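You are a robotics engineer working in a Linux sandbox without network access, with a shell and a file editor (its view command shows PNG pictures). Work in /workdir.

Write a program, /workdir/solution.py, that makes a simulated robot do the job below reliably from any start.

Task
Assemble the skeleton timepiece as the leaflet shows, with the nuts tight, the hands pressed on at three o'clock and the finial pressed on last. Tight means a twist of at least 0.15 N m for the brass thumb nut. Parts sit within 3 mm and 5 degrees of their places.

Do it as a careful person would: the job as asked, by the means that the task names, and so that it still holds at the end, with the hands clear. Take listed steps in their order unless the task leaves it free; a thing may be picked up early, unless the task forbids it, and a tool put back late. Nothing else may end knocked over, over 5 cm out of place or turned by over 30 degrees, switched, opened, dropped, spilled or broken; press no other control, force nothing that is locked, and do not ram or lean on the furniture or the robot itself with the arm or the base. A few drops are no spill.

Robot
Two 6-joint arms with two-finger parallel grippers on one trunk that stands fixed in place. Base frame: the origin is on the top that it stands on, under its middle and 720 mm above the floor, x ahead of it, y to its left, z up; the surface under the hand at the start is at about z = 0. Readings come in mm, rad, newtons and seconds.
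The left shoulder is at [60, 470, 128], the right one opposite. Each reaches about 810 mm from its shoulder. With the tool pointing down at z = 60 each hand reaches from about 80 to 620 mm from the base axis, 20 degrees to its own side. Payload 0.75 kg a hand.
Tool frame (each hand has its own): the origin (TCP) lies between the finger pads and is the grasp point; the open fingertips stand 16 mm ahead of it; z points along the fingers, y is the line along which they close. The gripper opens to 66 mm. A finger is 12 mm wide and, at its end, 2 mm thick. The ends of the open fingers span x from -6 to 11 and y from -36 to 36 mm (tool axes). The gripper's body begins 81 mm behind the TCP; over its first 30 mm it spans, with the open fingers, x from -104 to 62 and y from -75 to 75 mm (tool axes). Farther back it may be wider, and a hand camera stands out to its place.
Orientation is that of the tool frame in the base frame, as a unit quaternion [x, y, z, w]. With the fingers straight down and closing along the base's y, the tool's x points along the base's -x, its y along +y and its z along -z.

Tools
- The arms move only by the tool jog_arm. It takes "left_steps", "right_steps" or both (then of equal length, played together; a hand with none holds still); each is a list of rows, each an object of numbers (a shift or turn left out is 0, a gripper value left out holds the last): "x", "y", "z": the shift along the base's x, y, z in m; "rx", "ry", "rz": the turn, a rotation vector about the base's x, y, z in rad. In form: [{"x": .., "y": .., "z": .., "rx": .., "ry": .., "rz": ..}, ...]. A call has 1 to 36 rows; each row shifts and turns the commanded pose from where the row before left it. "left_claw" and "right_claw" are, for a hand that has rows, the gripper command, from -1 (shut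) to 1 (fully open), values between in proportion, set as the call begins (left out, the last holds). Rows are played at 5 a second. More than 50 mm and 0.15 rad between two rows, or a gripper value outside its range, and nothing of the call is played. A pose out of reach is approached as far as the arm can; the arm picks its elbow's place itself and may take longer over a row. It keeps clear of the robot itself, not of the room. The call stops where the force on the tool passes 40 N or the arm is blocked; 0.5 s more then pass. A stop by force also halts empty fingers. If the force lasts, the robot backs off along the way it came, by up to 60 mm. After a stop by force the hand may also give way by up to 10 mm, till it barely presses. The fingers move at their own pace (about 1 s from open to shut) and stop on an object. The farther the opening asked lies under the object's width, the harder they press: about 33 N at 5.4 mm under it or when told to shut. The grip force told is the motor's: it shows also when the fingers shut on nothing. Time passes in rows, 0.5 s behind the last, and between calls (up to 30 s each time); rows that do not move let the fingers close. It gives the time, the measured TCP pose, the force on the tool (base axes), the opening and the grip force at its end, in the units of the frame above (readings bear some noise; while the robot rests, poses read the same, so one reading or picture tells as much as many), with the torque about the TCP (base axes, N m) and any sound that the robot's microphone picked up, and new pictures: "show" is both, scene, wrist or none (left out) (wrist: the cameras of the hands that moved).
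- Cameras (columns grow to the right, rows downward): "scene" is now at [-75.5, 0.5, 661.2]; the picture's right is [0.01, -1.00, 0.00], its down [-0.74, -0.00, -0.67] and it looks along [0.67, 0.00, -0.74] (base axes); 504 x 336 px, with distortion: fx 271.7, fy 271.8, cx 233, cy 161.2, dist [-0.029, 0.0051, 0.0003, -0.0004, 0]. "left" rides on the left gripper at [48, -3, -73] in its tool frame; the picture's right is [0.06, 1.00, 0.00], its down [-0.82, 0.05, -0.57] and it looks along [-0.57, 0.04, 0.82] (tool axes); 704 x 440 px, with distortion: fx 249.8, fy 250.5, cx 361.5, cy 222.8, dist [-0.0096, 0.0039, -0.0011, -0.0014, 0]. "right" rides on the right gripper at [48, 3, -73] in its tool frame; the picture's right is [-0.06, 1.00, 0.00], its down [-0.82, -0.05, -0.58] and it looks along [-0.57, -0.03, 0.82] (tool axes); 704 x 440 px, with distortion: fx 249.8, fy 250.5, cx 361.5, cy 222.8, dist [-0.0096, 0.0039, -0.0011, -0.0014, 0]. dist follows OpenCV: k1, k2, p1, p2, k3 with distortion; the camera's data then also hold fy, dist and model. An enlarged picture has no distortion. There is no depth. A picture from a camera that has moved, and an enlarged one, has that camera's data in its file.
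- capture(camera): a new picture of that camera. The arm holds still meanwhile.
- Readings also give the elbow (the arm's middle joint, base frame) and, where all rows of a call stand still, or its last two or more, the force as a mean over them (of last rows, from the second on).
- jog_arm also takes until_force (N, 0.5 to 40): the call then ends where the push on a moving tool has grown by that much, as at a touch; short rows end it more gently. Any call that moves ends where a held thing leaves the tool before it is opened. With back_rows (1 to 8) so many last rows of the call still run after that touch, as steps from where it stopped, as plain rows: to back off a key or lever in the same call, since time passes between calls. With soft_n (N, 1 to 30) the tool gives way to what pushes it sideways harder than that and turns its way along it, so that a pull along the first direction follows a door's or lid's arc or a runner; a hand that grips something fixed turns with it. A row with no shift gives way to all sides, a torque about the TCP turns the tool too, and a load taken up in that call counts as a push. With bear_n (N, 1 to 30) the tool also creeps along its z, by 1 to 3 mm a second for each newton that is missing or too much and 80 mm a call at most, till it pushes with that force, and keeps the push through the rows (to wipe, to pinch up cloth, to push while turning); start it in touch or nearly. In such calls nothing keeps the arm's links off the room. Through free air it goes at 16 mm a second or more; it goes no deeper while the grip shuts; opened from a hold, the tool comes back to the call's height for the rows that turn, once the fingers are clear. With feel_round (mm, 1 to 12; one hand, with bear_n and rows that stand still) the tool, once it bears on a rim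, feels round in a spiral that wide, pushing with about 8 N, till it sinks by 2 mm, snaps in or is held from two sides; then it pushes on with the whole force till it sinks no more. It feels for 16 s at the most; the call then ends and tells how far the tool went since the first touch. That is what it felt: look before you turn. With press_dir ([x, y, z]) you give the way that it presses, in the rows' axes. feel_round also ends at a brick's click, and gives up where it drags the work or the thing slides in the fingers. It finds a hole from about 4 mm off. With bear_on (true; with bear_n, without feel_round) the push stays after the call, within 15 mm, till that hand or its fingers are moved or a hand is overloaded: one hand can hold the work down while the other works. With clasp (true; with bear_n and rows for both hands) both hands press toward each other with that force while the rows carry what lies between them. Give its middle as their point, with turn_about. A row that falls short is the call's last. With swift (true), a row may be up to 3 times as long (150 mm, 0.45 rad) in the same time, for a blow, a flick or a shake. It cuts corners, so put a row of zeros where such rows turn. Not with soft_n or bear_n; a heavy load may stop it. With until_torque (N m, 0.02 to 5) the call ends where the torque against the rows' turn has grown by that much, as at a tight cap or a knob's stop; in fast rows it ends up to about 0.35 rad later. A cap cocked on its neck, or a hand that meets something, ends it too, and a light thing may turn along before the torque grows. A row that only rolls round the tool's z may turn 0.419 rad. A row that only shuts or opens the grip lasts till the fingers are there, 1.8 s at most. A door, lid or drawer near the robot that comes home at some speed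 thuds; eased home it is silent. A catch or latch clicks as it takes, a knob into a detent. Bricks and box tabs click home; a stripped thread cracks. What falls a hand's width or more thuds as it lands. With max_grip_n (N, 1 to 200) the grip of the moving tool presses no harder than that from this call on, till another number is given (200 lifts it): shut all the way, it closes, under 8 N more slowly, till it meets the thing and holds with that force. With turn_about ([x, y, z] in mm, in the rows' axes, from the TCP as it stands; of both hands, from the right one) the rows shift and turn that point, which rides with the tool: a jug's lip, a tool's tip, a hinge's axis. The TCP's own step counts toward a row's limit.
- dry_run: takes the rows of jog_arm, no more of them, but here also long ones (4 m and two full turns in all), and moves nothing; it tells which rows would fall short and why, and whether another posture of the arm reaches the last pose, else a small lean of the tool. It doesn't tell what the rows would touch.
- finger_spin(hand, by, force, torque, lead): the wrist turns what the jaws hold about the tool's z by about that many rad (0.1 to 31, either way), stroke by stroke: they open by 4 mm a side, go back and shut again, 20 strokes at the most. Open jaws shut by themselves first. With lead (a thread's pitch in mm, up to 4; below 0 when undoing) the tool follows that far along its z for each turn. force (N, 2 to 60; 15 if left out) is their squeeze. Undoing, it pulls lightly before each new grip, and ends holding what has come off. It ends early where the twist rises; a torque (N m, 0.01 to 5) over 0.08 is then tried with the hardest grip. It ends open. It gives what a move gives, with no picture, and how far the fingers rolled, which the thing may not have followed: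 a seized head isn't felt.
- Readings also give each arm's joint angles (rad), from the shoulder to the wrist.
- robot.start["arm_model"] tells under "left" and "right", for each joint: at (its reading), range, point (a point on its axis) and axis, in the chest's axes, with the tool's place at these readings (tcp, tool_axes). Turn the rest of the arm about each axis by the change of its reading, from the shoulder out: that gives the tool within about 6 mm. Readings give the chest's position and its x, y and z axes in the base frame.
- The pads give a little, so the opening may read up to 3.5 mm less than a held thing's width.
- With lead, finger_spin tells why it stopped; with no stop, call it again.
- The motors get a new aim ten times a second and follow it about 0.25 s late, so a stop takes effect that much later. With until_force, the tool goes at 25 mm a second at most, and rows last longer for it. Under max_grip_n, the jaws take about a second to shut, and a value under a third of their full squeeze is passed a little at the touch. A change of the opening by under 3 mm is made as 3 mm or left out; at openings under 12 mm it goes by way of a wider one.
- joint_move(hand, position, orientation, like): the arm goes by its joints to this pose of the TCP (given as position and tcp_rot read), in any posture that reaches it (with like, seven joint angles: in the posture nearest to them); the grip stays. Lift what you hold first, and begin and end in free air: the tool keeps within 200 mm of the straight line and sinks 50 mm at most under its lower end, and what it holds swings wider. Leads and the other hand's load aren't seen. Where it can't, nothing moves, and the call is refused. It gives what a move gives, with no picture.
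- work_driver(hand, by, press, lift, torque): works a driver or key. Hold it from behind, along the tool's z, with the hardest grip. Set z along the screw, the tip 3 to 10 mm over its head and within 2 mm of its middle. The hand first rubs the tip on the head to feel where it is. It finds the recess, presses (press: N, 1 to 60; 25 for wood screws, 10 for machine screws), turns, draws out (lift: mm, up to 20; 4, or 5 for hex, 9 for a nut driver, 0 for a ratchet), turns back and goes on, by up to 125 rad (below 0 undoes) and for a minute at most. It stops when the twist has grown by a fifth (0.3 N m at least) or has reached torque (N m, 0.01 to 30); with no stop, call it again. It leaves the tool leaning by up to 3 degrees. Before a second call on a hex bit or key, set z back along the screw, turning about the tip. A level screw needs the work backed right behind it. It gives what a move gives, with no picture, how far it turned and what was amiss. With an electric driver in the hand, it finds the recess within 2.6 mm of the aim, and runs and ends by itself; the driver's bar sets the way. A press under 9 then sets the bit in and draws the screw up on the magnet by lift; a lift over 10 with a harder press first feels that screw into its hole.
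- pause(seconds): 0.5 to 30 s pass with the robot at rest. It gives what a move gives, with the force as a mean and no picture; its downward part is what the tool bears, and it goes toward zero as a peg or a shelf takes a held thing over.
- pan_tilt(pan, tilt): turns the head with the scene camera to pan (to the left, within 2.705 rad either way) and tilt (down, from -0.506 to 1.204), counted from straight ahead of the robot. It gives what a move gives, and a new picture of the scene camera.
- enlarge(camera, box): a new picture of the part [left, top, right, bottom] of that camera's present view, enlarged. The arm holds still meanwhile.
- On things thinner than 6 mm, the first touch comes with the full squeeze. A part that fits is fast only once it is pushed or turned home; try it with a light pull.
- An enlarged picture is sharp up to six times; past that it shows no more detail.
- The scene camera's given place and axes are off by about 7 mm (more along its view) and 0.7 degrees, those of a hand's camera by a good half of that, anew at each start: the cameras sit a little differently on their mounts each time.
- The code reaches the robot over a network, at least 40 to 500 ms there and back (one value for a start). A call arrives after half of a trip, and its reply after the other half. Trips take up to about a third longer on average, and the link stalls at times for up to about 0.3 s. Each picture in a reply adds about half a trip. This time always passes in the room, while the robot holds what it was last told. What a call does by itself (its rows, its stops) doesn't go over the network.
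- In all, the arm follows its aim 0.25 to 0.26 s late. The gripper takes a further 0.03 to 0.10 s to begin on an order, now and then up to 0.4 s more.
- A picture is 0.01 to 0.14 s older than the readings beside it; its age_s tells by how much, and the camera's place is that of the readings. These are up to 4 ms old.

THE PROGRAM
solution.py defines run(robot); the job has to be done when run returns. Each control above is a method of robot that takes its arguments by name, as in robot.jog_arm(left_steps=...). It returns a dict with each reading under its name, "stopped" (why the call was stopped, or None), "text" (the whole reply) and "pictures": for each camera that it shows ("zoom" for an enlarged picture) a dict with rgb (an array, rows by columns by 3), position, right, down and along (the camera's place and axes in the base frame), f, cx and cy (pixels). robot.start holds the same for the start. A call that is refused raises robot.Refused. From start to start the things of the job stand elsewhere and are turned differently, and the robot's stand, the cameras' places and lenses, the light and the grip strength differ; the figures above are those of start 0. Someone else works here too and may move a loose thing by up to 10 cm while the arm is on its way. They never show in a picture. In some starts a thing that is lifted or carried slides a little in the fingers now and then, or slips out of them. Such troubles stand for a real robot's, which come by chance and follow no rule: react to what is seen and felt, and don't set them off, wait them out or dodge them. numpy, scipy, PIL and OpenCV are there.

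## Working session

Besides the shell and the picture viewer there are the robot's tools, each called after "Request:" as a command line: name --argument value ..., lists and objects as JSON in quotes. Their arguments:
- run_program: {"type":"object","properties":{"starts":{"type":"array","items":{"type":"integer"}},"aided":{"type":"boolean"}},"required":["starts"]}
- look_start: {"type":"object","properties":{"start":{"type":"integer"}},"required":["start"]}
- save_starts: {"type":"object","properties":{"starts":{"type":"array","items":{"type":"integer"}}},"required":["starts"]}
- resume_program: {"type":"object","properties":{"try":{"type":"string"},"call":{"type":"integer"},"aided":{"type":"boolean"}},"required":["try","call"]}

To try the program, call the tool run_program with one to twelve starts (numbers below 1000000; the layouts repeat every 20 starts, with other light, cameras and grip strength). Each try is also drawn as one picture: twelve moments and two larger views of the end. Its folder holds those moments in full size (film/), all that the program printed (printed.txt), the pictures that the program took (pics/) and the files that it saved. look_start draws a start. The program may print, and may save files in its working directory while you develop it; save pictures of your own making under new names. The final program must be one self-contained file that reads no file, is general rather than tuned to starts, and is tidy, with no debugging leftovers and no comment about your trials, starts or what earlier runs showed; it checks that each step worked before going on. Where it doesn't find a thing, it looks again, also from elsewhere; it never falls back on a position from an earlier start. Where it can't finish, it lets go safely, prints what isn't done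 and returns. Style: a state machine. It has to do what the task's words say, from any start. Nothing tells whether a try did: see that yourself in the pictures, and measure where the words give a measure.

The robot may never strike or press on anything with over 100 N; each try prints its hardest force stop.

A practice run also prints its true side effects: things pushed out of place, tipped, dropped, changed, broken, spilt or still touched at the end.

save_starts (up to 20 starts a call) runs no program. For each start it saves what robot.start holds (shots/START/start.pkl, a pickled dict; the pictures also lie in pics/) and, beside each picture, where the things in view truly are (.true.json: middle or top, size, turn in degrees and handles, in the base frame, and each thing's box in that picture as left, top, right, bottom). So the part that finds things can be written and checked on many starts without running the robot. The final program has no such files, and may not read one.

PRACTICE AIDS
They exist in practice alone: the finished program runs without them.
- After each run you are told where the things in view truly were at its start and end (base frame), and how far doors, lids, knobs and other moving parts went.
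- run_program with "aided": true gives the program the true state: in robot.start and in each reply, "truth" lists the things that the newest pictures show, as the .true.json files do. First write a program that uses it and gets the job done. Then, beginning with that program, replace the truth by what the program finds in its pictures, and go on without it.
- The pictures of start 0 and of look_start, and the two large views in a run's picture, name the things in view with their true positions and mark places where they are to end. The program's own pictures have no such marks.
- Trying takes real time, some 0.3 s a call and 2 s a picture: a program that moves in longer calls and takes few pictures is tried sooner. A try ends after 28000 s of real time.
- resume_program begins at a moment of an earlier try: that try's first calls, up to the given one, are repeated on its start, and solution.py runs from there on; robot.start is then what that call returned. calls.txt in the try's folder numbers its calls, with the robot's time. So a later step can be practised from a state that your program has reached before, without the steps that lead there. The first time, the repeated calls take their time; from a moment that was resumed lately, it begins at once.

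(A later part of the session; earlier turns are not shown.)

Request:
resume_program --try "014_start3" --call 150

```text
start 3: the program ran to its end; ended at 1202 s after 775 calls; force stops 0; side effects: none; picture: runs/018_start3/film.png
truly, at the start (base frame, mm): mainspring barrel middle [521.0, 343.0, 32.0], turned 81.0 degrees; center wheel middle [361.0, 331.0, 32.0], turned -102.0 degrees; third wheel middle [440.0, 265.0, 32.0], turned -180.0 degrees; fourth wheel middle [468.0, 183.0, 32.0], turned 139.0 degrees; escape wheel middle [234.0, 163.0, 32.0], turned -163.0 degrees; pallet anchor middle [346.0, 191.0, 32.0], turned 37.0 degrees; brass pillar middle [306.0, 335.0, 33.0], turned -90.0 degrees; brass pillar middle [211.0, 112.0, 33.0], turned 12.0 degrees; bridge bar middle [281.0, 0.0, 24.0], turned -90.0 degrees; clock face middle [412.0, -378.0, 18.0], turned 155.0 degrees; bell stem middle [448.0, -209.0, 35.0], turned 77.0 degrees; steel bell middle [481.0, -270.0, 20.0], turned -90.0 degrees; brass thumb nut middle [326.0, -190.0, 17.0], turned -90.0 degrees; brass thumb nut middle [326.0, -260.0, 17.0], turned -90.0 degrees; brass thumb nut middle [316.0, -330.0, 17.0], turned -90.0 degrees; short hour pointer middle [366.0, -209.0, 15.0], turned 63.0 degrees
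truly, at the end (base frame, mm): mainspring barrel middle [396.0, 76.0, 58.0], turned 14.0 degrees; center wheel middle [396.0, 38.0, 58.0], turned -131.0 degrees; third wheel middle [397.0, 4.0, 58.0], turned -112.0 degrees; fourth wheel middle [396.0, -26.0, 58.0], turned 100.0 degrees; escape wheel middle [397.0, -53.0, 58.0], turned -5.0 degrees; pallet anchor middle [396.0, -73.0, 58.0], turned -91.0 degrees; brass pillar middle [397.0, -107.0, 59.0], turned -66.0 degrees; brass pillar middle [397.0, 118.0, 59.0], turned 148.0 degrees; bridge bar middle [281.0, 0.0, 24.0], turned -90.0 degrees; clock face middle [412.0, -379.0, 18.0], turned 155.0 degrees; bell stem middle [456.0, -50.0, 61.0], turned 96.0 degrees; steel bell middle [510.0, -46.0, 28.0], turned -117.0 degrees; brass thumb nut middle [326.0, -190.0, 17.0], turned -90.0 degrees; brass thumb nut middle [326.0, -260.0, 17.0], turned -90.0 degrees; brass thumb nut middle [316.0, -330.0, 17.0], turned -90.0 degrees; short hour pointer middle [367.0, -209.0, 15.0], turned 63.0 degrees
0 [-1.4 -1.2  1.7] [ 0.   0.1 -0.3]
#534 offset [1.4 1.  1.8] tilt [-1.1 -0.3 -1.2] [ 9.6 11.4 -0.5]
#536 held 1.02 pad [-0. -0.  0.] turn [-0.  -0.1  0. ] opening 50.00
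#536 plate 0.81 23 [ 1.6 -0.1 -2. ] [ 0.   0.1 -0.4]
#536 offset [-1.4  1.5  5.6] tilt [-0.7 -0.4 -1.3] [10.1 11.3 -1.3]
#538 held 1.01 pad [ 0. -0. -0.] turn [ 0.1  0.1 -0. ] opening 50.00
#538 plate 0.80 21 [ 0.7 -0.4 -0.8] [ 0.   0.2 -0.4]
#538 offset [-0.1 -0.9  3.8] tilt [-1.3 -0.6 -2.3] [ 6.3  6.7 -2.4]
#540 held 1.02 pad [-0.  0.  0.] turn [-0.1 -0.   0. ] opening 50.00
#540 plate 0.80 22 [ 2.2 -0.7 -3.2] [ 0.   0.2 -0.4]
#540 offset [-2.7  1.8  6.5] tilt [-0.7 -1.2 -2.2] [ 9.2 10.  -1.1]
#542 held 1.04 pad [ 0.1 -0.  -0.1] turn [ 0.2 -0.1 -0.1] opening 50.00
#542 plate 0.81 23 [ 2.2 -0.4 -3.3] [ 0.   0.2 -0.4]
#542 offset [-3.1  0.1  8.1] tilt [ 0.1 -1.3  0.1] [-6.9 -5.6  4.2]
#544 held 1.02 pad [ 0.  0. -0.] turn [-0.1  0.1  0. ] opening 49.70
#544 plate 0.75 31 [-1.4  1.2  2.3] [ 0.2  0.1 -0.2]
#544 offset [0.8 1.8 6. ] tilt [ 0.3 -1.8  0.1] [-8.9 -7.3 13.7]
#546 held 1.03 pad [-0. -0.  0.] turn [ 0. -0. -0.] opening 49.70
#546 plate 0.78 23 [ 0.1 -1.  -0.3] [ 0.2  0.1 -0.3]
#546 offset [1.2 3.4 6. ] tilt [ 0.3 -0.1  0.2] [-8.6 -7.   1.2]
#548 held 1.02 pad [ 0. -0. -0.] turn [ 0.   0.1 -0. ] opening 49.70
#548 plate 0.79 24 [-0.1 -0.  -0.2] [ 0.2  0.  -0.2]
#548 offset [-0.2  1.8  6.5] tilt [0.1 1.  0.4] [-7.3 -5.7  1.3]
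#550 held 1.04 pad [-0.  0. -0.] turn [ 0.1 -0.  -0. ] opening 49.70
#550 plate 0.81 24 [ 2.  -0.8 -2.5] [ 0.2  0.  -0.2]
#550 offset [-2.7  1.6  9. ] tilt [-0.1 -0.4 -0.3] [ 8.2 10.6  5.5]
#552 held 0.99 pad [ 0. -0.  0.] turn [ 0.1  0.  -0. ] opening 49.70
#552 plate 0.79 24 [ 0.1  2.  -0.1] [ 0.2  0.  -0.2]
#552 offset [-2.1  0.7  9.2] tilt [-0.2 -0.8 -0.1] [-2.3  1.1 15.7]
#554 held 1.03 pad [ 0.  0. -0.] turn [-0.1 -0.1  0. ] opening 49.70
#554 plate 0.78 23 [ 0.1 -2.1 -0.2] [ 0.2  0.1 -0.3]
#554 offset [-1.7  3.4  9.4] tilt [-0.1 -1.2 -0.1] [-8.8 -4.6 19.2]
#556 held 1.04 pad [ 0.  -0.  -0.1] turn [-0.  0.  0.] opening 49.70
#556 plate 0.81 23 [ 0.2 -0.1 -0.1] [ 0.2  0.1 -0.2]
#556 offset [-1.7  3.5  9.5] tilt [-0.  -1.2 -0.1] [-12.6  -7.3  22.2]
#558 held 0.09 pad [-6.2 -0.1 -2.4] turn [-0.1  6.5  0. ] opening 43.40
steel bell, insert: the part is not seen in the fingers
not done: steel bell, bridge bar, brass thumb nut, brass thumb nut, brass thumb nut, clock face, hour hand, minute hand, finial
calls 925 pictures 318 robot time 1201.9 wall 1424 cpu 188
```

```bash
cd /workdir; wc -l src/*.py dev/tail.py
```

```text
   98 src/a_geometry.py
  139 src/b_shapes.py
  189 src/c_picture.py
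  152 src/d_parts.py
  246 src/e_search.py
  275 src/f_arm.py
   72 src/g_plate.py
  107 src/h_scene.py
  134 src/i_grasp.py
  153 src/j_scout.py
  193 src/k_handle.py
  147 src/z_job.py
  138 dev/tail.py
 2043 total
```

```bash
cd /workdir; cat src/k_handle.py src/z_job.py
```

```text
# ----------------------------------------------------------- handling a part

def surroundings(T, kind, margin):
    """Points round a part, for an enlarged picture to take in."""
    return (apply(T, kind.corners)[:, None] + margin * np.vstack([np.eye(3), -np.eye(3)])).reshape(-1, 3)


class Handling:
    """One arm carrying out one planned move of a part."""

    def __init__(self, scout, move):
        self.scout, self.scene = scout, scout.scene
        self.arm, self.part, self.kind, self.hold, self.goal = move.arm, move.part, move.part.kind, move.hold, move.goal
        self.part.T = self.part.T @ move.flip
        self.grip, self.final, self.holding = move.grip, move.final, False

    def aloft(self, T, height=CARRY_HEIGHT):
        """A pose of the tool, raised till neither it nor the part could meet anything."""
        lowest = min(apply(T @ inv(self.grip), self.kind.corners)[:, 2].min(), apply(T, TIP)[2])
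        return raised(T, max(height - lowest, 0))

    # Taking up

    def find_part(self, reach):
        """Finds the lying part anew, from where the hand is."""
        part = self.part
        picture = self.arm.picture(surroundings(part.T, self.kind, reach + 4))
        flat = abs(part.T[2, 2]) > 0.999
        fit = refine(picture, self.kind, part.T, self.scene.screens(part.middle, 60, part), reach, 0.01 if flat else 0.06, reach / 2)
        trace('find', fit.support, fit.T[:3, 3], fit.T[:3, 3] - part.T[:3, 3], np.degrees(angle(fit.T[:3, 2], EZ))); mark((self.kind, fit.T))  #dev
        if fit.support < 0.45 * self.kind.plainness:
            return False
        turned = turn_dial(picture, fit.T) if self.kind is DIAL else None
        part.T = fit.T if turned is None else turned
        return True

    def reach_for(self):
        """Brings the open fingers round the part; False if it is no longer there."""
        arm, part = self.arm, self.part
        self.scout.travel(arm, self.aloft(part.T @ self.grip), self.hold.opening)
        tip = apply(part.T @ self.grip, TIP)[2]
        for lift, reach in (max(80 - tip, 40), 14), (apply(part.T, self.kind.corners)[:, 2].max() + 8 - tip, 4):
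            arm.glide(raised(part.T @ self.grip, lift))
            if not self.find_part(reach):
                return False
        for lift, tolerance in (lift - 3, 1.5), (3, 0.8), (0, 0.8):
            for _ in range(3):
                arm.steer(raised(part.T @ self.grip, lift), PAD)
                miss = apply(arm.tool(), PAD) - apply(raised(part.T @ self.grip, lift), PAD)
                trace('at', lift, miss, arm.force)  #dev
                if np.hypot(*miss[:2]) < tolerance and abs(miss[2]) < 1.2 + lift / 2:
                    break
        return True

    def take_up(self):
        arm = self.arm
        held = inv(arm.tool()) @ self.part.T
        arm.set_fingers(0)
        trace('shut', arm.opening, self.hold.width, (inv(self.part.T @ self.grip) @ arm.tool())[:3, 3], arm.force)  #dev
        if not -4.5 < arm.opening - self.hold.width < 2.5:
            raise Mishap("the fingers did not close on the part")
        self.grip, self.holding = inv(pose(-EY * apply(held @ self.grip, PAD)[1]) @ held), True
        arm.follow(arm.line(arm.tool(), raised(arm.tool(), 30), 12) + arm.line(raised(arm.tool(), 30), self.aloft(arm.tool())))
        self.see_held(arm.picture(surroundings(arm.tool() @ inv(self.grip), self.kind, 8)))

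    def see_held(self, picture, screens=()):
        """Finds how the part sits in the fingers."""
        tool = self.arm.tool()
        T = tool @ inv(self.grip)
        centre, pad = apply(self.grip, PAD), apply(tool, PAD)
        away = unit(pad - picture.eye)
        for spread in (1, 3):
            prior = stiffness([0.03, 0.05 * spread, 0.03], [1.5 * spread, 1, 1.5 * spread], tool[:3, :3])
            steps = np.arange(-spread, spread + 1)
            guesses = [moved(T, np.r_[0.06 * i * tool[:3, 1], 1.8 * j * away], pad) for i in steps for j in steps]
            fit = seek_edges(picture, self.kind.solids, guesses, centre, prior, 2 * spread, screens, 2 * spread, T)
            if fit.support > 0.62 * self.kind.plainness:
                break
        change = inv(tool) @ fit.T @ inv(T) @ tool  #dev
        trace('held', fit.support, 'pad', apply(change, PAD) - PAD, 'turn', np.degrees(rotvec(change)), 'opening', self.arm.opening); mark((self.kind, fit.T))  #dev
        if fit.support < 0.35 * self.kind.plainness:
            raise Mishap("the part is not seen in the fingers")
        self.part.T, self.grip = fit.T, inv(fit.T) @ tool

    # Putting on a post

    def over(self, step, gap):
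        """The tool's pose that holds the part's mouth so far above the post's tip."""
        return raised(self.goal, step.travel + gap) @ self.grip

    def mounted(self):
        """The shapes on the plate, where this arm sees them."""
        shift = self.plate @ inv(self.scene.plate.T)
        return [(part.kind.solids, shift @ part.T) for part in self.scene.parts if part.mounted]

    def sight_post(self, step, reach):
        """Sees plate and part in one picture; gives the part's mouth relative to the post's tip."""
        arm = self.arm
        tip = apply(self.plate, step.tip)
        self.part.T = arm.tool() @ inv(self.grip)
        picture = arm.picture(np.vstack([tip + ring(55, -25, 8), apply(self.part.T, step.mouth + ring(30, 15, 8))]))
        mounted = self.mounted()
        self.see_held(picture, mounted + [(PLATE_POSTS, self.plate)])
        fit = track_plate(picture, self.plate, mounted + [(self.kind.solids, self.part.T)], reach)
        trace('plate', fit.support, fit.count, apply(fit.T, step.tip) - tip, np.degrees(rotvec(fit.T))); mark((PLATE, fit.T))  #dev
        if fit.support < 0.45:
            raise Mishap("the plate is not where it was")
        self.goal, self.plate = fit.T @ inv(self.plate) @ self.goal, fit.T
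        offset = apply(inv(self.plate) @ self.part.T, step.mouth) - step.tip
        trace('offset', offset, 'tilt', np.degrees(rotvec(inv(self.goal) @ self.part.T)), arm.force)  #dev
        return offset

    def align(self, step):
        arm, self.plate = self.arm, self.scene.plate.T
        self.scout.travel(arm, self.aloft(self.over(step, 25)))
        arm.glide(self.over(step, 22))
        self.sight_post(step, 8)
        self.lower(step, 8)
        self.offset = self.sight_post(step, 3)

    def lower(self, step, gap, pace=8, touching=False):
        self.arm.steer(self.over(step, gap), apply(inv(self.grip), step.mouth), pace, touching)

    def insert(self, step):
        arm = self.arm
        for attempt in range(6):
            for gap in (3.5, 2, 1.8, 1.6, 2.5):
                if np.hypot(*self.offset[:2]) < 0.55 and 0 < self.offset[2] < 4.5 or self.offset[2] < -2:
                    break
                self.lower(step, gap)
                self.offset = self.sight_post(step, 3)
            self.lower(step, -5.5, 3)
            self.offset = self.sight_post(step, 3)
            if self.offset[2] < -3 and np.hypot(*self.offset[:2]) < 2:
                break
            self.lower(step, 4, touching=True)
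            self.offset = self.sight_post(step, 3)
        else:
            raise Mishap("the part did not go on its post")
        arm.follow(arm.line(arm.tool(arm.due), self.over(step, 1 - step.travel), 6), touching=True)
        self.sight_post(step, 3)

    def let_go(self):
        arm = self.arm
        arm.set_fingers(min(OPEN, self.hold.width + 8))
        self.holding = False
        arm.glide(raised(arm.tool(), 25), 12)

    def check_seat(self):
        """Looks at the part that was let go; gives its pose relative to the one that it should have."""
        picture = self.arm.picture(surroundings(self.goal, self.kind, 25))
        mounted = self.mounted()
        plate = track_plate(picture, self.plate, mounted + [(self.kind.solids, self.goal)], 3)
        if plate.support > 0.45:
            self.goal, self.plate = plate.T @ inv(self.plate) @ self.goal, plate.T
        fit = refine(picture, self.kind, self.goal, mounted + [(PLATE_POSTS, self.plate)], 4, 0.02, 3)
        turned = turn_dial(picture, fit.T) if self.kind is DIAL else None
        error = inv(self.goal) @ (fit.T if turned is None else turned)
        trace('check', plate.support, fit.support, error[:3, 3], np.degrees(rotvec(error))); mark((self.kind, fit.T), (PLATE, self.plate))  #dev
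        return error if fit.support > 0.4 * self.kind.plainness else None

    # Putting on the bench

    def lay_down(self):
        arm = self.arm
        self.scout.travel(arm, self.aloft(self.goal @ self.grip))
        arm.glide(raised(self.goal @ self.grip, 25))
        self.see_held(arm.picture(surroundings(arm.tool() @ inv(self.grip), self.kind, 8)))
        for lift in (8, -2):
            arm.steer(raised(self.goal @ self.grip, lift), PAD, 4)
        self.part.T = self.goal
        self.let_go()

    def choose_free_place(self):
        """Makes the goal a free place where the part can be laid as it is held."""
        tilts = self.kind.resting_tilts()
        ways = [(tilt, way) for tilt in tilts for way in (1, -1)]
        places = self.scene.free_places(self.part)
        goals = np.concatenate([lying(self.kind, place, way * tilt) for tilt, way in ways for place in places])
        spin = turn(EZ * -heading(cross(self.grip[:3, 1], EZ)))
        costs = pose_costs(self.arm, self.scene, goals @ spin @ self.grip, min(OPEN, self.hold.width + 8), 30, self.part)
        self.goal = goals[(costs + 20 * (goals[:, 2, 2] < 0.99)).argmin()] @ spin

    def withdraw(self):
        """Lifts the hand straight up, clear of everything."""
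        arm = self.arm
        for height in (CARRY_HEIGHT, CARRY_HEIGHT - 15, CARRY_HEIGHT - 30):
            T = self.aloft(arm.tool(), height) if self.holding else raised(arm.tool(), max(height - apply(arm.tool(), TIP)[2], 0))
            if arm.leeway(T) > 0:
                break
        arm.glide(T)


# --------------------------------------------------------------------- job

MAX_MISHAPS = 3


class State(Enum):
    CALIBRATE = auto()
    SURVEY = auto()
    CHOOSE = auto()
    SEARCH = auto()
    PICK = auto()
    RELAY = auto()
    ALIGN = auto()
    INSERT = auto()
    SCREW = auto()
    PRESS = auto()
    CHECK = auto()
    RECOVER = auto()
    FINISH = auto()
    DONE = auto()


class Job:
    """The state machine. The method of each state does its work and gives the next state."""

    def __init__(self, robot):
        self.scout = Scout(robot)
        self.scene = self.scout.scene
        self.done = self.mishaps = self.searches = 0
        self.handling = self.last_seen = None

    def run(self, state=State.CALIBRATE):
        while state is not State.DONE:
            try:
                state = getattr(self, state.name.lower())()
            except Mishap as mishap:
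                print(f"{self.step.kind.name}, {state.name.lower()}: {mishap}")
                self.mishaps += 1
                state = State.RECOVER if self.mishaps < MAX_MISHAPS else State.FINISH

    @property
    def step(self):
        return LEAFLET[self.done]

    def calibrate(self):
        for arm in self.scout.arms:
            self.scout.rest(arm)
        for arm in self.scout.arms:
            self.scout.calibrate(arm)
        return State.SURVEY

    def survey(self):
        self.scout.survey(KINDS + [BRIDGE])
        trace('missing', [kind.name for kind in self.scout.missing(KINDS + [BRIDGE])], len(self.scene.parts))  #dev
        return State.CHOOSE

    def choose(self):
        self.handling = None
        if self.done == STOP: return State.DONE  #dev
        if self.done == len(LEAFLET):
            return State.FINISH
        parts = [part for part in self.scene.parts if part.kind is self.step.kind and not part.mounted]
        if not parts:
            return State.SEARCH
        move = min((plan_move(self.scout.arms, self.scene, part, self.step) for part in parts), key=lambda move: move.cost)
        if move.cost >= NEVER:
            self.lose(move.part)
            raise Mishap("found no way to take it")
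        trace('==', self.step.kind.name, move.arm.side, 'final' if move.final else 'relay', 'cost', move.cost, 'pitch', round(np.degrees(move.hold.pitch)), 'h', apply(move.hold.T, PAD)[2])  #dev
        self.handling = Handling(self.scout, move)
        return State.PICK

    def lose(self, part):
        self.scene.parts.remove(part)
        self.last_seen = np.r_[part.middle[:2], 20]

    def search(self):
        """Looks for the step's part: where it was last seen, round there, then everywhere from other sides."""
        self.searches += 1
        wanted, bearing = [self.step.kind], (0, 0.8, -0.8)[self.searches % 3]
        if self.searches > 8:
            return State.FINISH
        if self.last_seen is None:
            self.scout.survey(wanted, bearing)
        else:
            self.scout.sweep([self.last_seen], wanted)
            if self.scout.missing(wanted):
                self.scout.sweep(self.last_seen + ring(110, 0, 4, 0.5), wanted, bearing)
            self.last_seen = None
        return State.CHOOSE

    def pick(self):
        if not self.handling.reach_for():
            raise Mishap("it is not where it was")
        self.handling.take_up()
        return State.ALIGN if self.handling.final else State.RELAY

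    def relay(self):
        self.handling.lay_down()
        self.handling.withdraw()
        return State.CHOOSE

    def align(self):
        self.handling.align(self.step)
        return State.INSERT

    def insert(self):
        self.handling.insert(self.step)
        return State.CHECK

    def check(self):
        handling = self.handling
        handling.let_go()
        handling.check_seat()
        handling.part.T, handling.part.mounted = self.scene.plate.T @ inv(handling.plate) @ handling.goal, True
        handling.withdraw()
        self.done += 1
        self.mishaps = self.searches = 0
        self.last_seen = None
        return State.CHOOSE

    def recover(self):
        """Frees the hand: a part that it still holds is laid aside, one that it doesn't is sought anew."""
        handling = self.handling
        if handling:
            arm = handling.arm
            handling.holding &= arm.opening > handling.hold.width - 5
            if handling.holding:
                handling.withdraw()
                handling.choose_free_place()
                return State.RELAY
            handling.part.T = arm.tool() @ inv(handling.grip)
            arm.set_fingers(handling.hold.opening)
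            handling.withdraw()
            self.lose(handling.part)
        return State.CHOOSE

    def finish(self):
        for arm in self.scout.arms:
            self.scout.rest(arm)
        if self.done < len(LEAFLET):
            print("not done:", ", ".join(step.kind.name for step in LEAFLET[self.done:]))
        return State.DONE


def run(robot):
    Job(robot).run()
```

```bash
cd /workdir; cat src/a_geometry.py src/b_shapes.py src/c_picture.py
```

```text
"""Assembles the skeleton timepiece with two arms and their hand cameras.

Lengths are in mm and angles in rad; a pose is a 4 x 4 matrix in the base frame.
The program is a state machine (class Job, at the end of the file).
"""
from enum import Enum, auto
from functools import cached_property, lru_cache
from itertools import product

import cv2
import numpy as np
from scipy.spatial.transform import Rotation

cv2.setNumThreads(1)
rad = np.radians
EX, EY, EZ = np.eye(3)


# ---------------------------------------------------------------- geometry

def unit(v):
    v = np.asarray(v, float)
    return v / np.maximum(np.linalg.norm(v, axis=-1, keepdims=True), 1e-12)


def cross(a, b):
    a, b = np.asarray(a, float), np.asarray(b, float)
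    return a[..., [1, 2, 0]] * b[..., [2, 0, 1]] - a[..., [2, 0, 1]] * b[..., [1, 2, 0]]


def rot(v):
    return cv2.Rodrigues(np.asarray(v, float))[0]


def rotvec(R):
    return Rotation.from_matrix(R[:3, :3]).as_rotvec()


def pose(p=(0, 0, 0), R=None):
    T = np.eye(4)
    T[:3, 3] = p
    if R is not None:
        T[:3, :3] = R
    return T


def turn(v):
    return pose(R=rot(v))


def raised(T, height):
    return pose(EZ * height) @ T


def inv(T):
    return pose(-T[:3, :3].T @ T[:3, 3], T[:3, :3].T)


def apply(T, X):
    return np.asarray(X, float) @ T[:3, :3].T + T[:3, 3]


def square_up(M):
    u, _, v = np.linalg.svd(np.asarray(M, float))
    return u @ v


def wrap(a):
    return (a + np.pi) % (2 * np.pi) - np.pi


def angle(a, b):
    return float(np.arccos(np.clip(unit(a) @ unit(b), -1, 1)))


def heading(v):
    return float(np.arctan2(v[1], v[0]))


def swing(a, b):
    """The shortest rotation that takes direction a to direction b."""
    axis = cross(a, b)
    if np.linalg.norm(axis) < 1e-9:
        axis = cross(a, EX if abs(unit(a)[0]) < 0.9 else EY)
    return rot(unit(axis) * angle(a, b))


def moved(T, twist, pivot):
    """T turned about a pivot by twist[:3], then shifted by twist[3:]."""
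    R = rot(twist[:3])
    return pose(R @ (T[:3, 3] - pivot) + pivot + twist[3:], R @ T[:3, :3])


def ring(r, z, n, phase=0.0):
    a = (np.arange(n) + phase) * 2 * np.pi / n
    return np.c_[r * np.cos(a), r * np.sin(a), np.full(n, float(z))]


# ------------------------------------------------------------------ shapes
# A shape is a list of solids. Each solid tells where its edges lie as seen from
# an eye (points and tangents), which points it hides, and how far points are from it.

BRASS, STEEL, DARK, GROUND = range(4)


def outside(aside, z, z0, z1):
    """Signed distance from a prism, given the distance from its outline."""
    beyond = np.maximum(z0 - z, z - z1)
    return np.hypot(np.maximum(aside, 0), np.maximum(beyond, 0)) + np.minimum(np.maximum(aside, beyond), 0)


class Round:
    """A cylinder or cone on the z axis through `at`, with or without a bore."""

    def __init__(self, colour, z0, z1, r0, r1=None, bore=0.0, edges="tbwi", at=(0, 0)):
        self.colour, self.z0, self.z1, self.bore, self.use = colour, z0, z1, bore, edges
        self.r0, self.r1 = r0, r0 if r1 is None else r1
        self.at = np.array([at[0], at[1], 0.0])

    def edges(self, eye):
        """The edges named in `use`: top rim, bottom rim, wall outline, inner rims."""
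        eye = eye - self.at
        circles = [(self.r1, self.z1)] * ("t" in self.use) + [(self.r0, self.z0)] * ("b" in self.use)
        if self.bore and "i" in self.use:
            circles += [(self.bore, self.z1 if eye[2] > self.z0 else self.z0)]
        found = []
        for r, z in circles:
            X = ring(r, z, int(np.clip(3 * r + 16, 16, 64)), 0.3)
            found.append((X + self.at, unit(cross(EZ, X))))
        slope = (self.r1 - self.r0) / (self.z1 - self.z0)
        cosine = (self.r0 + slope * (eye[2] - self.z0)) / max(np.hypot(eye[0], eye[1]), 1e-6)
        if "w" in self.use and abs(cosine) < 0.98:
            n = int(np.clip((self.z1 - self.z0) / 1.5, 2, 14))
            s = (np.arange(n)[:, None] + 0.5) / n
            for side in (-1, 1):
                a = heading(eye) + side * np.arccos(cosine)
                out = np.array([np.cos(a), np.sin(a), 0])
                A, B = out * self.r0 + EZ * self.z0, out * self.r1 + EZ * self.z1
                found.append((A + s * (B - A) + self.at, np.tile(side * unit(B - A), (n, 1))))
        return found

    def hides(self, X, eye, margin):
        X, d = X - self.at, eye - X
        dz = np.where(np.abs(d[:, 2]) < 1e-6, 1e-6, d[:, 2])
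        ta, tb = (self.z0 - margin - X[:, 2]) / dz, (self.z1 + margin - X[:, 2]) / dz
        lo, hi = np.maximum(np.minimum(ta, tb), 0), np.minimum(np.maximum(ta, tb), 1)
        slope = (self.r1 - self.r0) / (self.z1 - self.z0)
        r, dr = self.r0 + margin + slope * (X[:, 2] - self.z0), slope * dz
        a = d[:, 0] ** 2 + d[:, 1] ** 2 - dr ** 2
        b = X[:, 0] * d[:, 0] + X[:, 1] * d[:, 1] - r * dr
        t = np.stack([lo, hi, np.clip(-b / np.where(a > 1e-9, a, 1e-9), lo, hi)])
        rho = np.hypot(X[:, 0] + t * d[:, 0], X[:, 1] + t * d[:, 1])
        return (lo < hi) & (rho < r + t * dr).any(0) & (rho[:2].max(0) > self.bore - margin)

    def distance(self, X):
        z = X[..., 2]
        r = np.interp(z, [self.z0, self.z1], [self.r0, self.r1])
        return outside(np.hypot(X[..., 0] - self.at[0], X[..., 1] - self.at[1]) - r, z, self.z0, self.z1)

    def corners(self):
        return np.vstack([ring(self.r0, self.z0, 20), ring(self.r1, self.z1, 20)]) + self.at


class Slab:
    """A convex outline (counter-clockwise), drawn out from z0 to z1."""
    bore = 0.0

    def __init__(self, colour, z0, z1, outline, step=1.5):
        self.colour, self.z0, self.z1, self.step = colour, z0, z1, step
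        self.outline = np.c_[np.array(outline, float), np.zeros(len(outline))]
        self.sides = np.roll(self.outline, -1, axis=0) - self.outline
        self.normals = unit(cross(self.sides, EZ))

    def edges(self, eye):
        found = []
        for A, side in zip(self.outline, self.sides):
            n = max(1, int(np.linalg.norm(side) / self.step))
            X = A + side * (np.arange(n)[:, None] + 0.5) / n
            found += [(X + EZ * z, np.tile(unit(side), (n, 1))) for z in (self.z0, self.z1)]
        return found

    def hides(self, X, eye, margin):
        N = np.vstack([self.normals, EZ, -EZ])
        limit = np.r_[(self.normals * self.outline).sum(1), self.z1, -self.z0] + margin
        rate, room = (eye - X) @ N.T, limit - X @ N.T
        t = room / np.where(np.abs(rate) < 1e-9, 1e-9, rate)
        lo, hi = np.where(rate < -1e-9, t, 0).max(1), np.where(rate >= -1e-9, t, 1).min(1)
        return np.maximum(lo, 0) < np.minimum(hi, 1)

    def distance(self, X):
        aside = (X @ self.normals.T - (self.normals * self.outline).sum(1)).max(-1)
        return outside(aside, X[..., 2], self.z0, self.z1)

    def corners(self):
        return np.vstack([self.outline + EZ * self.z0, self.outline + EZ * self.z1])


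class Lines:
    """Straight edges, each given by its two ends and a count of points. They hide nothing."""
    colour = DARK

    def __init__(self, lines):
        self.found = [(np.linspace(A, B, n), np.tile(unit(np.subtract(B, A)), (n, 1))) for A, B, n in lines]

    def edges(self, eye):
        return self.found

    def hides(self, X, eye, margin):
        return np.zeros(len(X), bool)


def rectangle(half_x, half_y):
    return [(half_x, -half_y), (half_x, half_y), (-half_x, half_y), (-half_x, -half_y)]


def hidden(solids, T, X, eye, margin):
    """Which of the points X (base frame) the solids at pose T hide from the eye."""
    back = inv(T)
    X, eye = apply(back, X), apply(back, eye)
    mask = np.zeros(len(X), bool)
    for solid in solids:
        mask |= solid.hides(X, eye, margin)
    return mask


def visible_edges(solids, T, eye):
    """Edge points and tangents of a shape, in its own frame, that the eye can see, and which are firm.

    The edges of a solid with no colour, such as a ring of teeth, show only in places.
    """
    local = apply(inv(T), eye)
    found = [(X, tangents, np.full(len(X), solid.colour is not None)) for solid in solids for X, tangents in solid.edges(local)]
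    X, tangents, firm = (np.concatenate(column) for column in zip(*found))
    seen = ~hidden(solids, np.eye(4), X, local, -0.06)
    return X[seen], tangents[seen], firm[seen]


# ---------------------------------------------------------------- pictures

class Picture:
    """A picture with its lens and the best known pose of its camera."""

    def __init__(self, data, camera):
        self.rgb = np.asarray(data["rgb"])
        self.camera = camera
        self.f = np.array([data["f"], data.get("fy", data["f"])], float)
        self.centre = np.array([data["cx"], data["cy"]], float)
        self.dist = data.get("dist")
        self.size = np.array(self.rgb.shape[1::-1])
        self.blocked = np.zeros(self.rgb.shape[:2], np.uint8)
        self.slopes = {}

    @cached_property
    def tone(self):
        return cv2.GaussianBlur(np.sqrt(self.rgb.astype(np.float32) + 12) * 20, (0, 0), 0.9)

    @property
    def eye(self):
        return self.camera[:3, 3]

    def project(self, X):
        X = (np.asarray(X, float) - self.eye) @ self.camera[:3, :3]
        depth = np.maximum(X[..., 2], 1.0)
        x, y = X[..., 0] / depth, X[..., 1] / depth
        if self.dist is not None:
            k1, k2, p1, p2 = self.dist[:4]
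            r = np.minimum(x * x + y * y, 4.0)
            k = 1 + k1 * r + k2 * r * r
            x, y = x * k + 2 * p1 * x * y + p2 * (r + 2 * x * x), y * k + p1 * (r + 2 * y * y) + 2 * p2 * x * y
        return np.stack([x, y], -1) * self.f + self.centre

    def rays(self, uv):
        xy = (np.atleast_2d(uv).astype(float) - self.centre) / self.f
        if self.dist is not None:
            xy = cv2.undistortPoints(xy[:, None], np.eye(3), np.array(self.dist, float))[:, 0]
        return unit(np.c_[xy, np.ones(len(xy))] @ self.camera[:3, :3].T)

    def on_level(self, uv, z):
        rays = self.rays(uv)
        return self.eye + rays * ((z - self.eye[2]) / np.minimum(rays[:, 2], -0.05))[:, None]

    def scale(self, point):
        """Pixels per mm at a point."""
        return self.f[0] / max((point - self.eye) @ self.camera[:3, 2], 10.0)

    def shows(self, uv, border=3):
        inside = ((uv > border) & (uv < self.size - 1 - border)).all(-1)
        index = np.clip(np.round(uv), 0, self.size - 1).astype(int)
        return inside & (self.blocked[index[..., 1], index[..., 0]] == 0)

    def covers(self, corners, point, margin):
        """Whether a point is seen within so many mm of a convex body."""
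        hull = cv2.convexHull(self.project(corners).astype(np.float32))
        return cv2.pointPolygonTest(hull, tuple(self.project(point)), True) > -margin * self.scale(point)

    def block(self, corners):
        """Leaves out the part of the picture that a convex body covers."""
        hull = cv2.convexHull(np.clip(self.project(corners), -2e4, 2e4).astype(np.int32))
        cv2.fillConvexPoly(self.blocked, hull, 1)

    def sample(self, image, uv):
        uv = uv.astype(np.float32)
        return cv2.remap(image, uv[..., 0], uv[..., 1], cv2.INTER_LINEAR, borderMode=cv2.BORDER_REPLICATE)

    def slope(self, step):
        """Edge directions (as doubled angles, saturating with contrast) at 1 / step of the size."""
        if step not in self.slopes:
            small = cv2.GaussianBlur(self.tone, (0, 0), 0.6 * step)[::step, ::step]
            gx, gy = (cv2.Sobel(small, cv2.CV_32F, i, 1 - i, scale=0.125) for i in (1, 0))
            c, s = (gx * gx - gy * gy).sum(2), 2 * (gx * gy).sum(2)
            power = np.hypot(c, s) + 1e-6
            gain = (self.blocked[::step, ::step] == 0) / (np.sqrt(power) * (np.sqrt(power) + 5))
            self.slopes[step] = np.dstack([c * gain, s * gain]).astype(np.float32)
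        return self.slopes[step]

    def nearest_edges(self, uv, normals, reach):
        """For each point, the offset along its normal to the likeliest edge, and that edge's strength."""
        k = np.arange(-reach - 1.5, reach + 1.51, 0.5)
        line = uv[:, None] + k[None, :, None] * normals[:, None]
        side = 1.2 * normals[:, None, ::-1] * [-1, 1]
        before, middle, after = (self.sample(self.tone, line + o * side) for o in (-1, 0, 1))
        profile = (before + middle + after) / 3
        g = np.linalg.norm(profile[:, 2:] - profile[:, :-2], axis=2)
        askew = np.linalg.norm(after - before, axis=2)[:, 2:-2] / 2.4
        k, inner = k[2:-2], g[:, 1:-1]
        peak = (inner >= g[:, :-2]) & (inner >= g[:, 2:]) & (askew < 0.8 * inner)
        merit = np.where(peak, inner / (inner + 12) * np.exp(-0.5 * (k / (0.7 * reach)) ** 2), 0)
        i, j = np.arange(len(uv)), merit.argmax(1)
        a, b, c = g[i, j], g[i, j + 1], g[i, j + 2]
        offset = k[j] + np.clip(0.25 * (a - c) / np.minimum(a - 2 * b + c, -1e-6), -0.3, 0.3)
        return offset, np.where(merit[i, j] > 0, b, 0)


class Outline:
    """The edges that a shape at pose T should show in one picture."""

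    def __init__(self, picture, solids, T, screens=()):
        X, tangents, firm = visible_edges(solids, T, picture.eye)
        X, tangents = apply(T, X), tangents @ T[:3, :3].T
        uv = picture.project(X)
        seen = picture.shows(uv)
        for other, where in screens:
            seen[seen] = ~hidden(other, where, X[seen], picture.eye, 0.8)
        self.X, self.uv, self.firm = X[seen], uv[seen], firm[seen]
        along = unit(picture.project(self.X + 0.05 * tangents[seen]) - self.uv)
        self.normals = along[:, ::-1] * [-1, 1]
        self.picture = picture

    def best_shift(self, reach, step):
        """The shift in pixels, within reach, that lays the outline on edges, and how well it does."""
        if len(self.uv) < 8:
            return np.zeros(2), -1.0
        field = self.picture.slope(step)
        n = int(np.ceil(reach / step))
        field = cv2.copyMakeBorder(field, n + 1, n + 1, n + 1, n + 1, cv2.BORDER_CONSTANT)
        doubled = np.c_[self.normals[:, 0] ** 2 - self.normals[:, 1] ** 2, 2 * self.normals.prod(1)].astype(np.float32)
        total = np.zeros((2 * n + 1, 2 * n + 1), np.float32)
        for (u, v), d in zip(np.round(self.uv / step).astype(int) + 1, doubled):
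            total += field[v:v + 2 * n + 1, u:u + 2 * n + 1] @ d
        v, u = np.unravel_index(total.argmax(), total.shape)
        return (np.array([u, v]) - n) * float(step), float(total[v, u]) / (len(self.uv) + 10)

    def measure(self, reach, pivot):
        """Offsets to the picture's edges (pixels), their weights, and their rates under a twist."""
        picture = self.picture
        if len(self.uv) == 0:
            return np.zeros(0), np.zeros(0), np.zeros((0, 6))
        offset, strength = picture.nearest_edges(self.uv, self.normals, reach)
        weight = np.where(strength > 2.5, strength / (strength + 6), 0)
        rate = np.stack([((picture.project(self.X + 0.01 * e) - self.uv) * self.normals).sum(1) * 100
                         for e in (EX, EY, EZ)], 1)
        return offset, weight, np.c_[cross(self.X - pivot, rate), rate]


class Fit:
    """A shape's pose as fitted to edges, the share of its outline that met one, and its information matrix."""

    def __init__(self, T, support, information, pivot, count):
        self.T, self.support, self.information, self.pivot, self.count = T, support, information, pivot, count


def stiffness(turns, shifts, axes=np.eye(3)):
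    """The information matrix of a prior with these deviations about and along the given axes."""
    frame = np.kron(np.eye(2), axes)
    return frame @ np.diag(1 / np.r_[np.ones(3) * turns, np.ones(3) * shifts] ** 2) @ frame.T


def fit_edges(pictures, solids, T, centre, prior, reaches, screens=(), expected=None):
    """Refines the pose T of a shape so that its edges lie on those in the pictures.

    `centre` is the point of the shape that it turns about, `prior` holds it near the
    pose `expected`, and `reaches` lists how far edges are sought in each round (pixels).
    """
    expected = T if expected is None else expected
    for reach in reaches:
        pivot = apply(T, centre)
        outlines = [Outline(picture, solids, T, screens) for picture in pictures]
        offset, weight, J = (np.concatenate(m) for m in zip(*[outline.measure(reach, pivot) for outline in outlines]))
        error = np.r_[rotvec(T[:3, :3] @ expected[:3, :3].T), pivot - apply(expected, centre)]
        twist = np.zeros(6)
        for spread in (max(reach / 2, 0.8), max(reach / 4, 0.6), max(reach / 6, 0.5)):
            w = weight / (1 + ((J @ twist - offset) / spread) ** 2) ** 2 / (1 + spread ** 2)
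            information = J.T @ (J * w[:, None])
            twist = np.linalg.solve(information + prior, J.T @ (w * offset) - prior @ error)
        T = moved(T, twist, pivot)
    met = (weight > 0) * np.exp(-0.5 * (J @ twist - offset) ** 2)
    due = np.where(np.concatenate([outline.firm for outline in outlines]), 1, 0.35)
    return Fit(T, float(met @ due / (due @ due + 5)), information, apply(T, centre), len(offset))


def seek_edges(picture, solids, guesses, centre, prior, reach, screens=(), keep=3, expected=None):
    """Slides each guessed pose across the view by up to `reach` mm, and refines the best few."""
    scale = picture.scale(apply(guesses[0], centre))
    step = int(np.clip(round(0.35 * scale), 1, 4))
    ranked = []
    for T in guesses:
        shift, merit = Outline(picture, solids, T, screens).best_shift(reach * scale, step)
        point = apply(T, centre)
        ray = picture.rays(picture.project(point) + shift)[0]
        ranked.append((merit, pose(picture.eye + ray * np.linalg.norm(point - picture.eye) - point) @ T))
    ranked.sort(key=lambda item: -item[0])
    reaches = (2 + 1.5 * step, 2 + step, 3, 2, 2)
    fits = [fit_edges([picture], solids, T, centre, prior, reaches, screens, expected) for _, T in ranked[:keep]]
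    return max(fits, key=lambda fit: fit.support)
```

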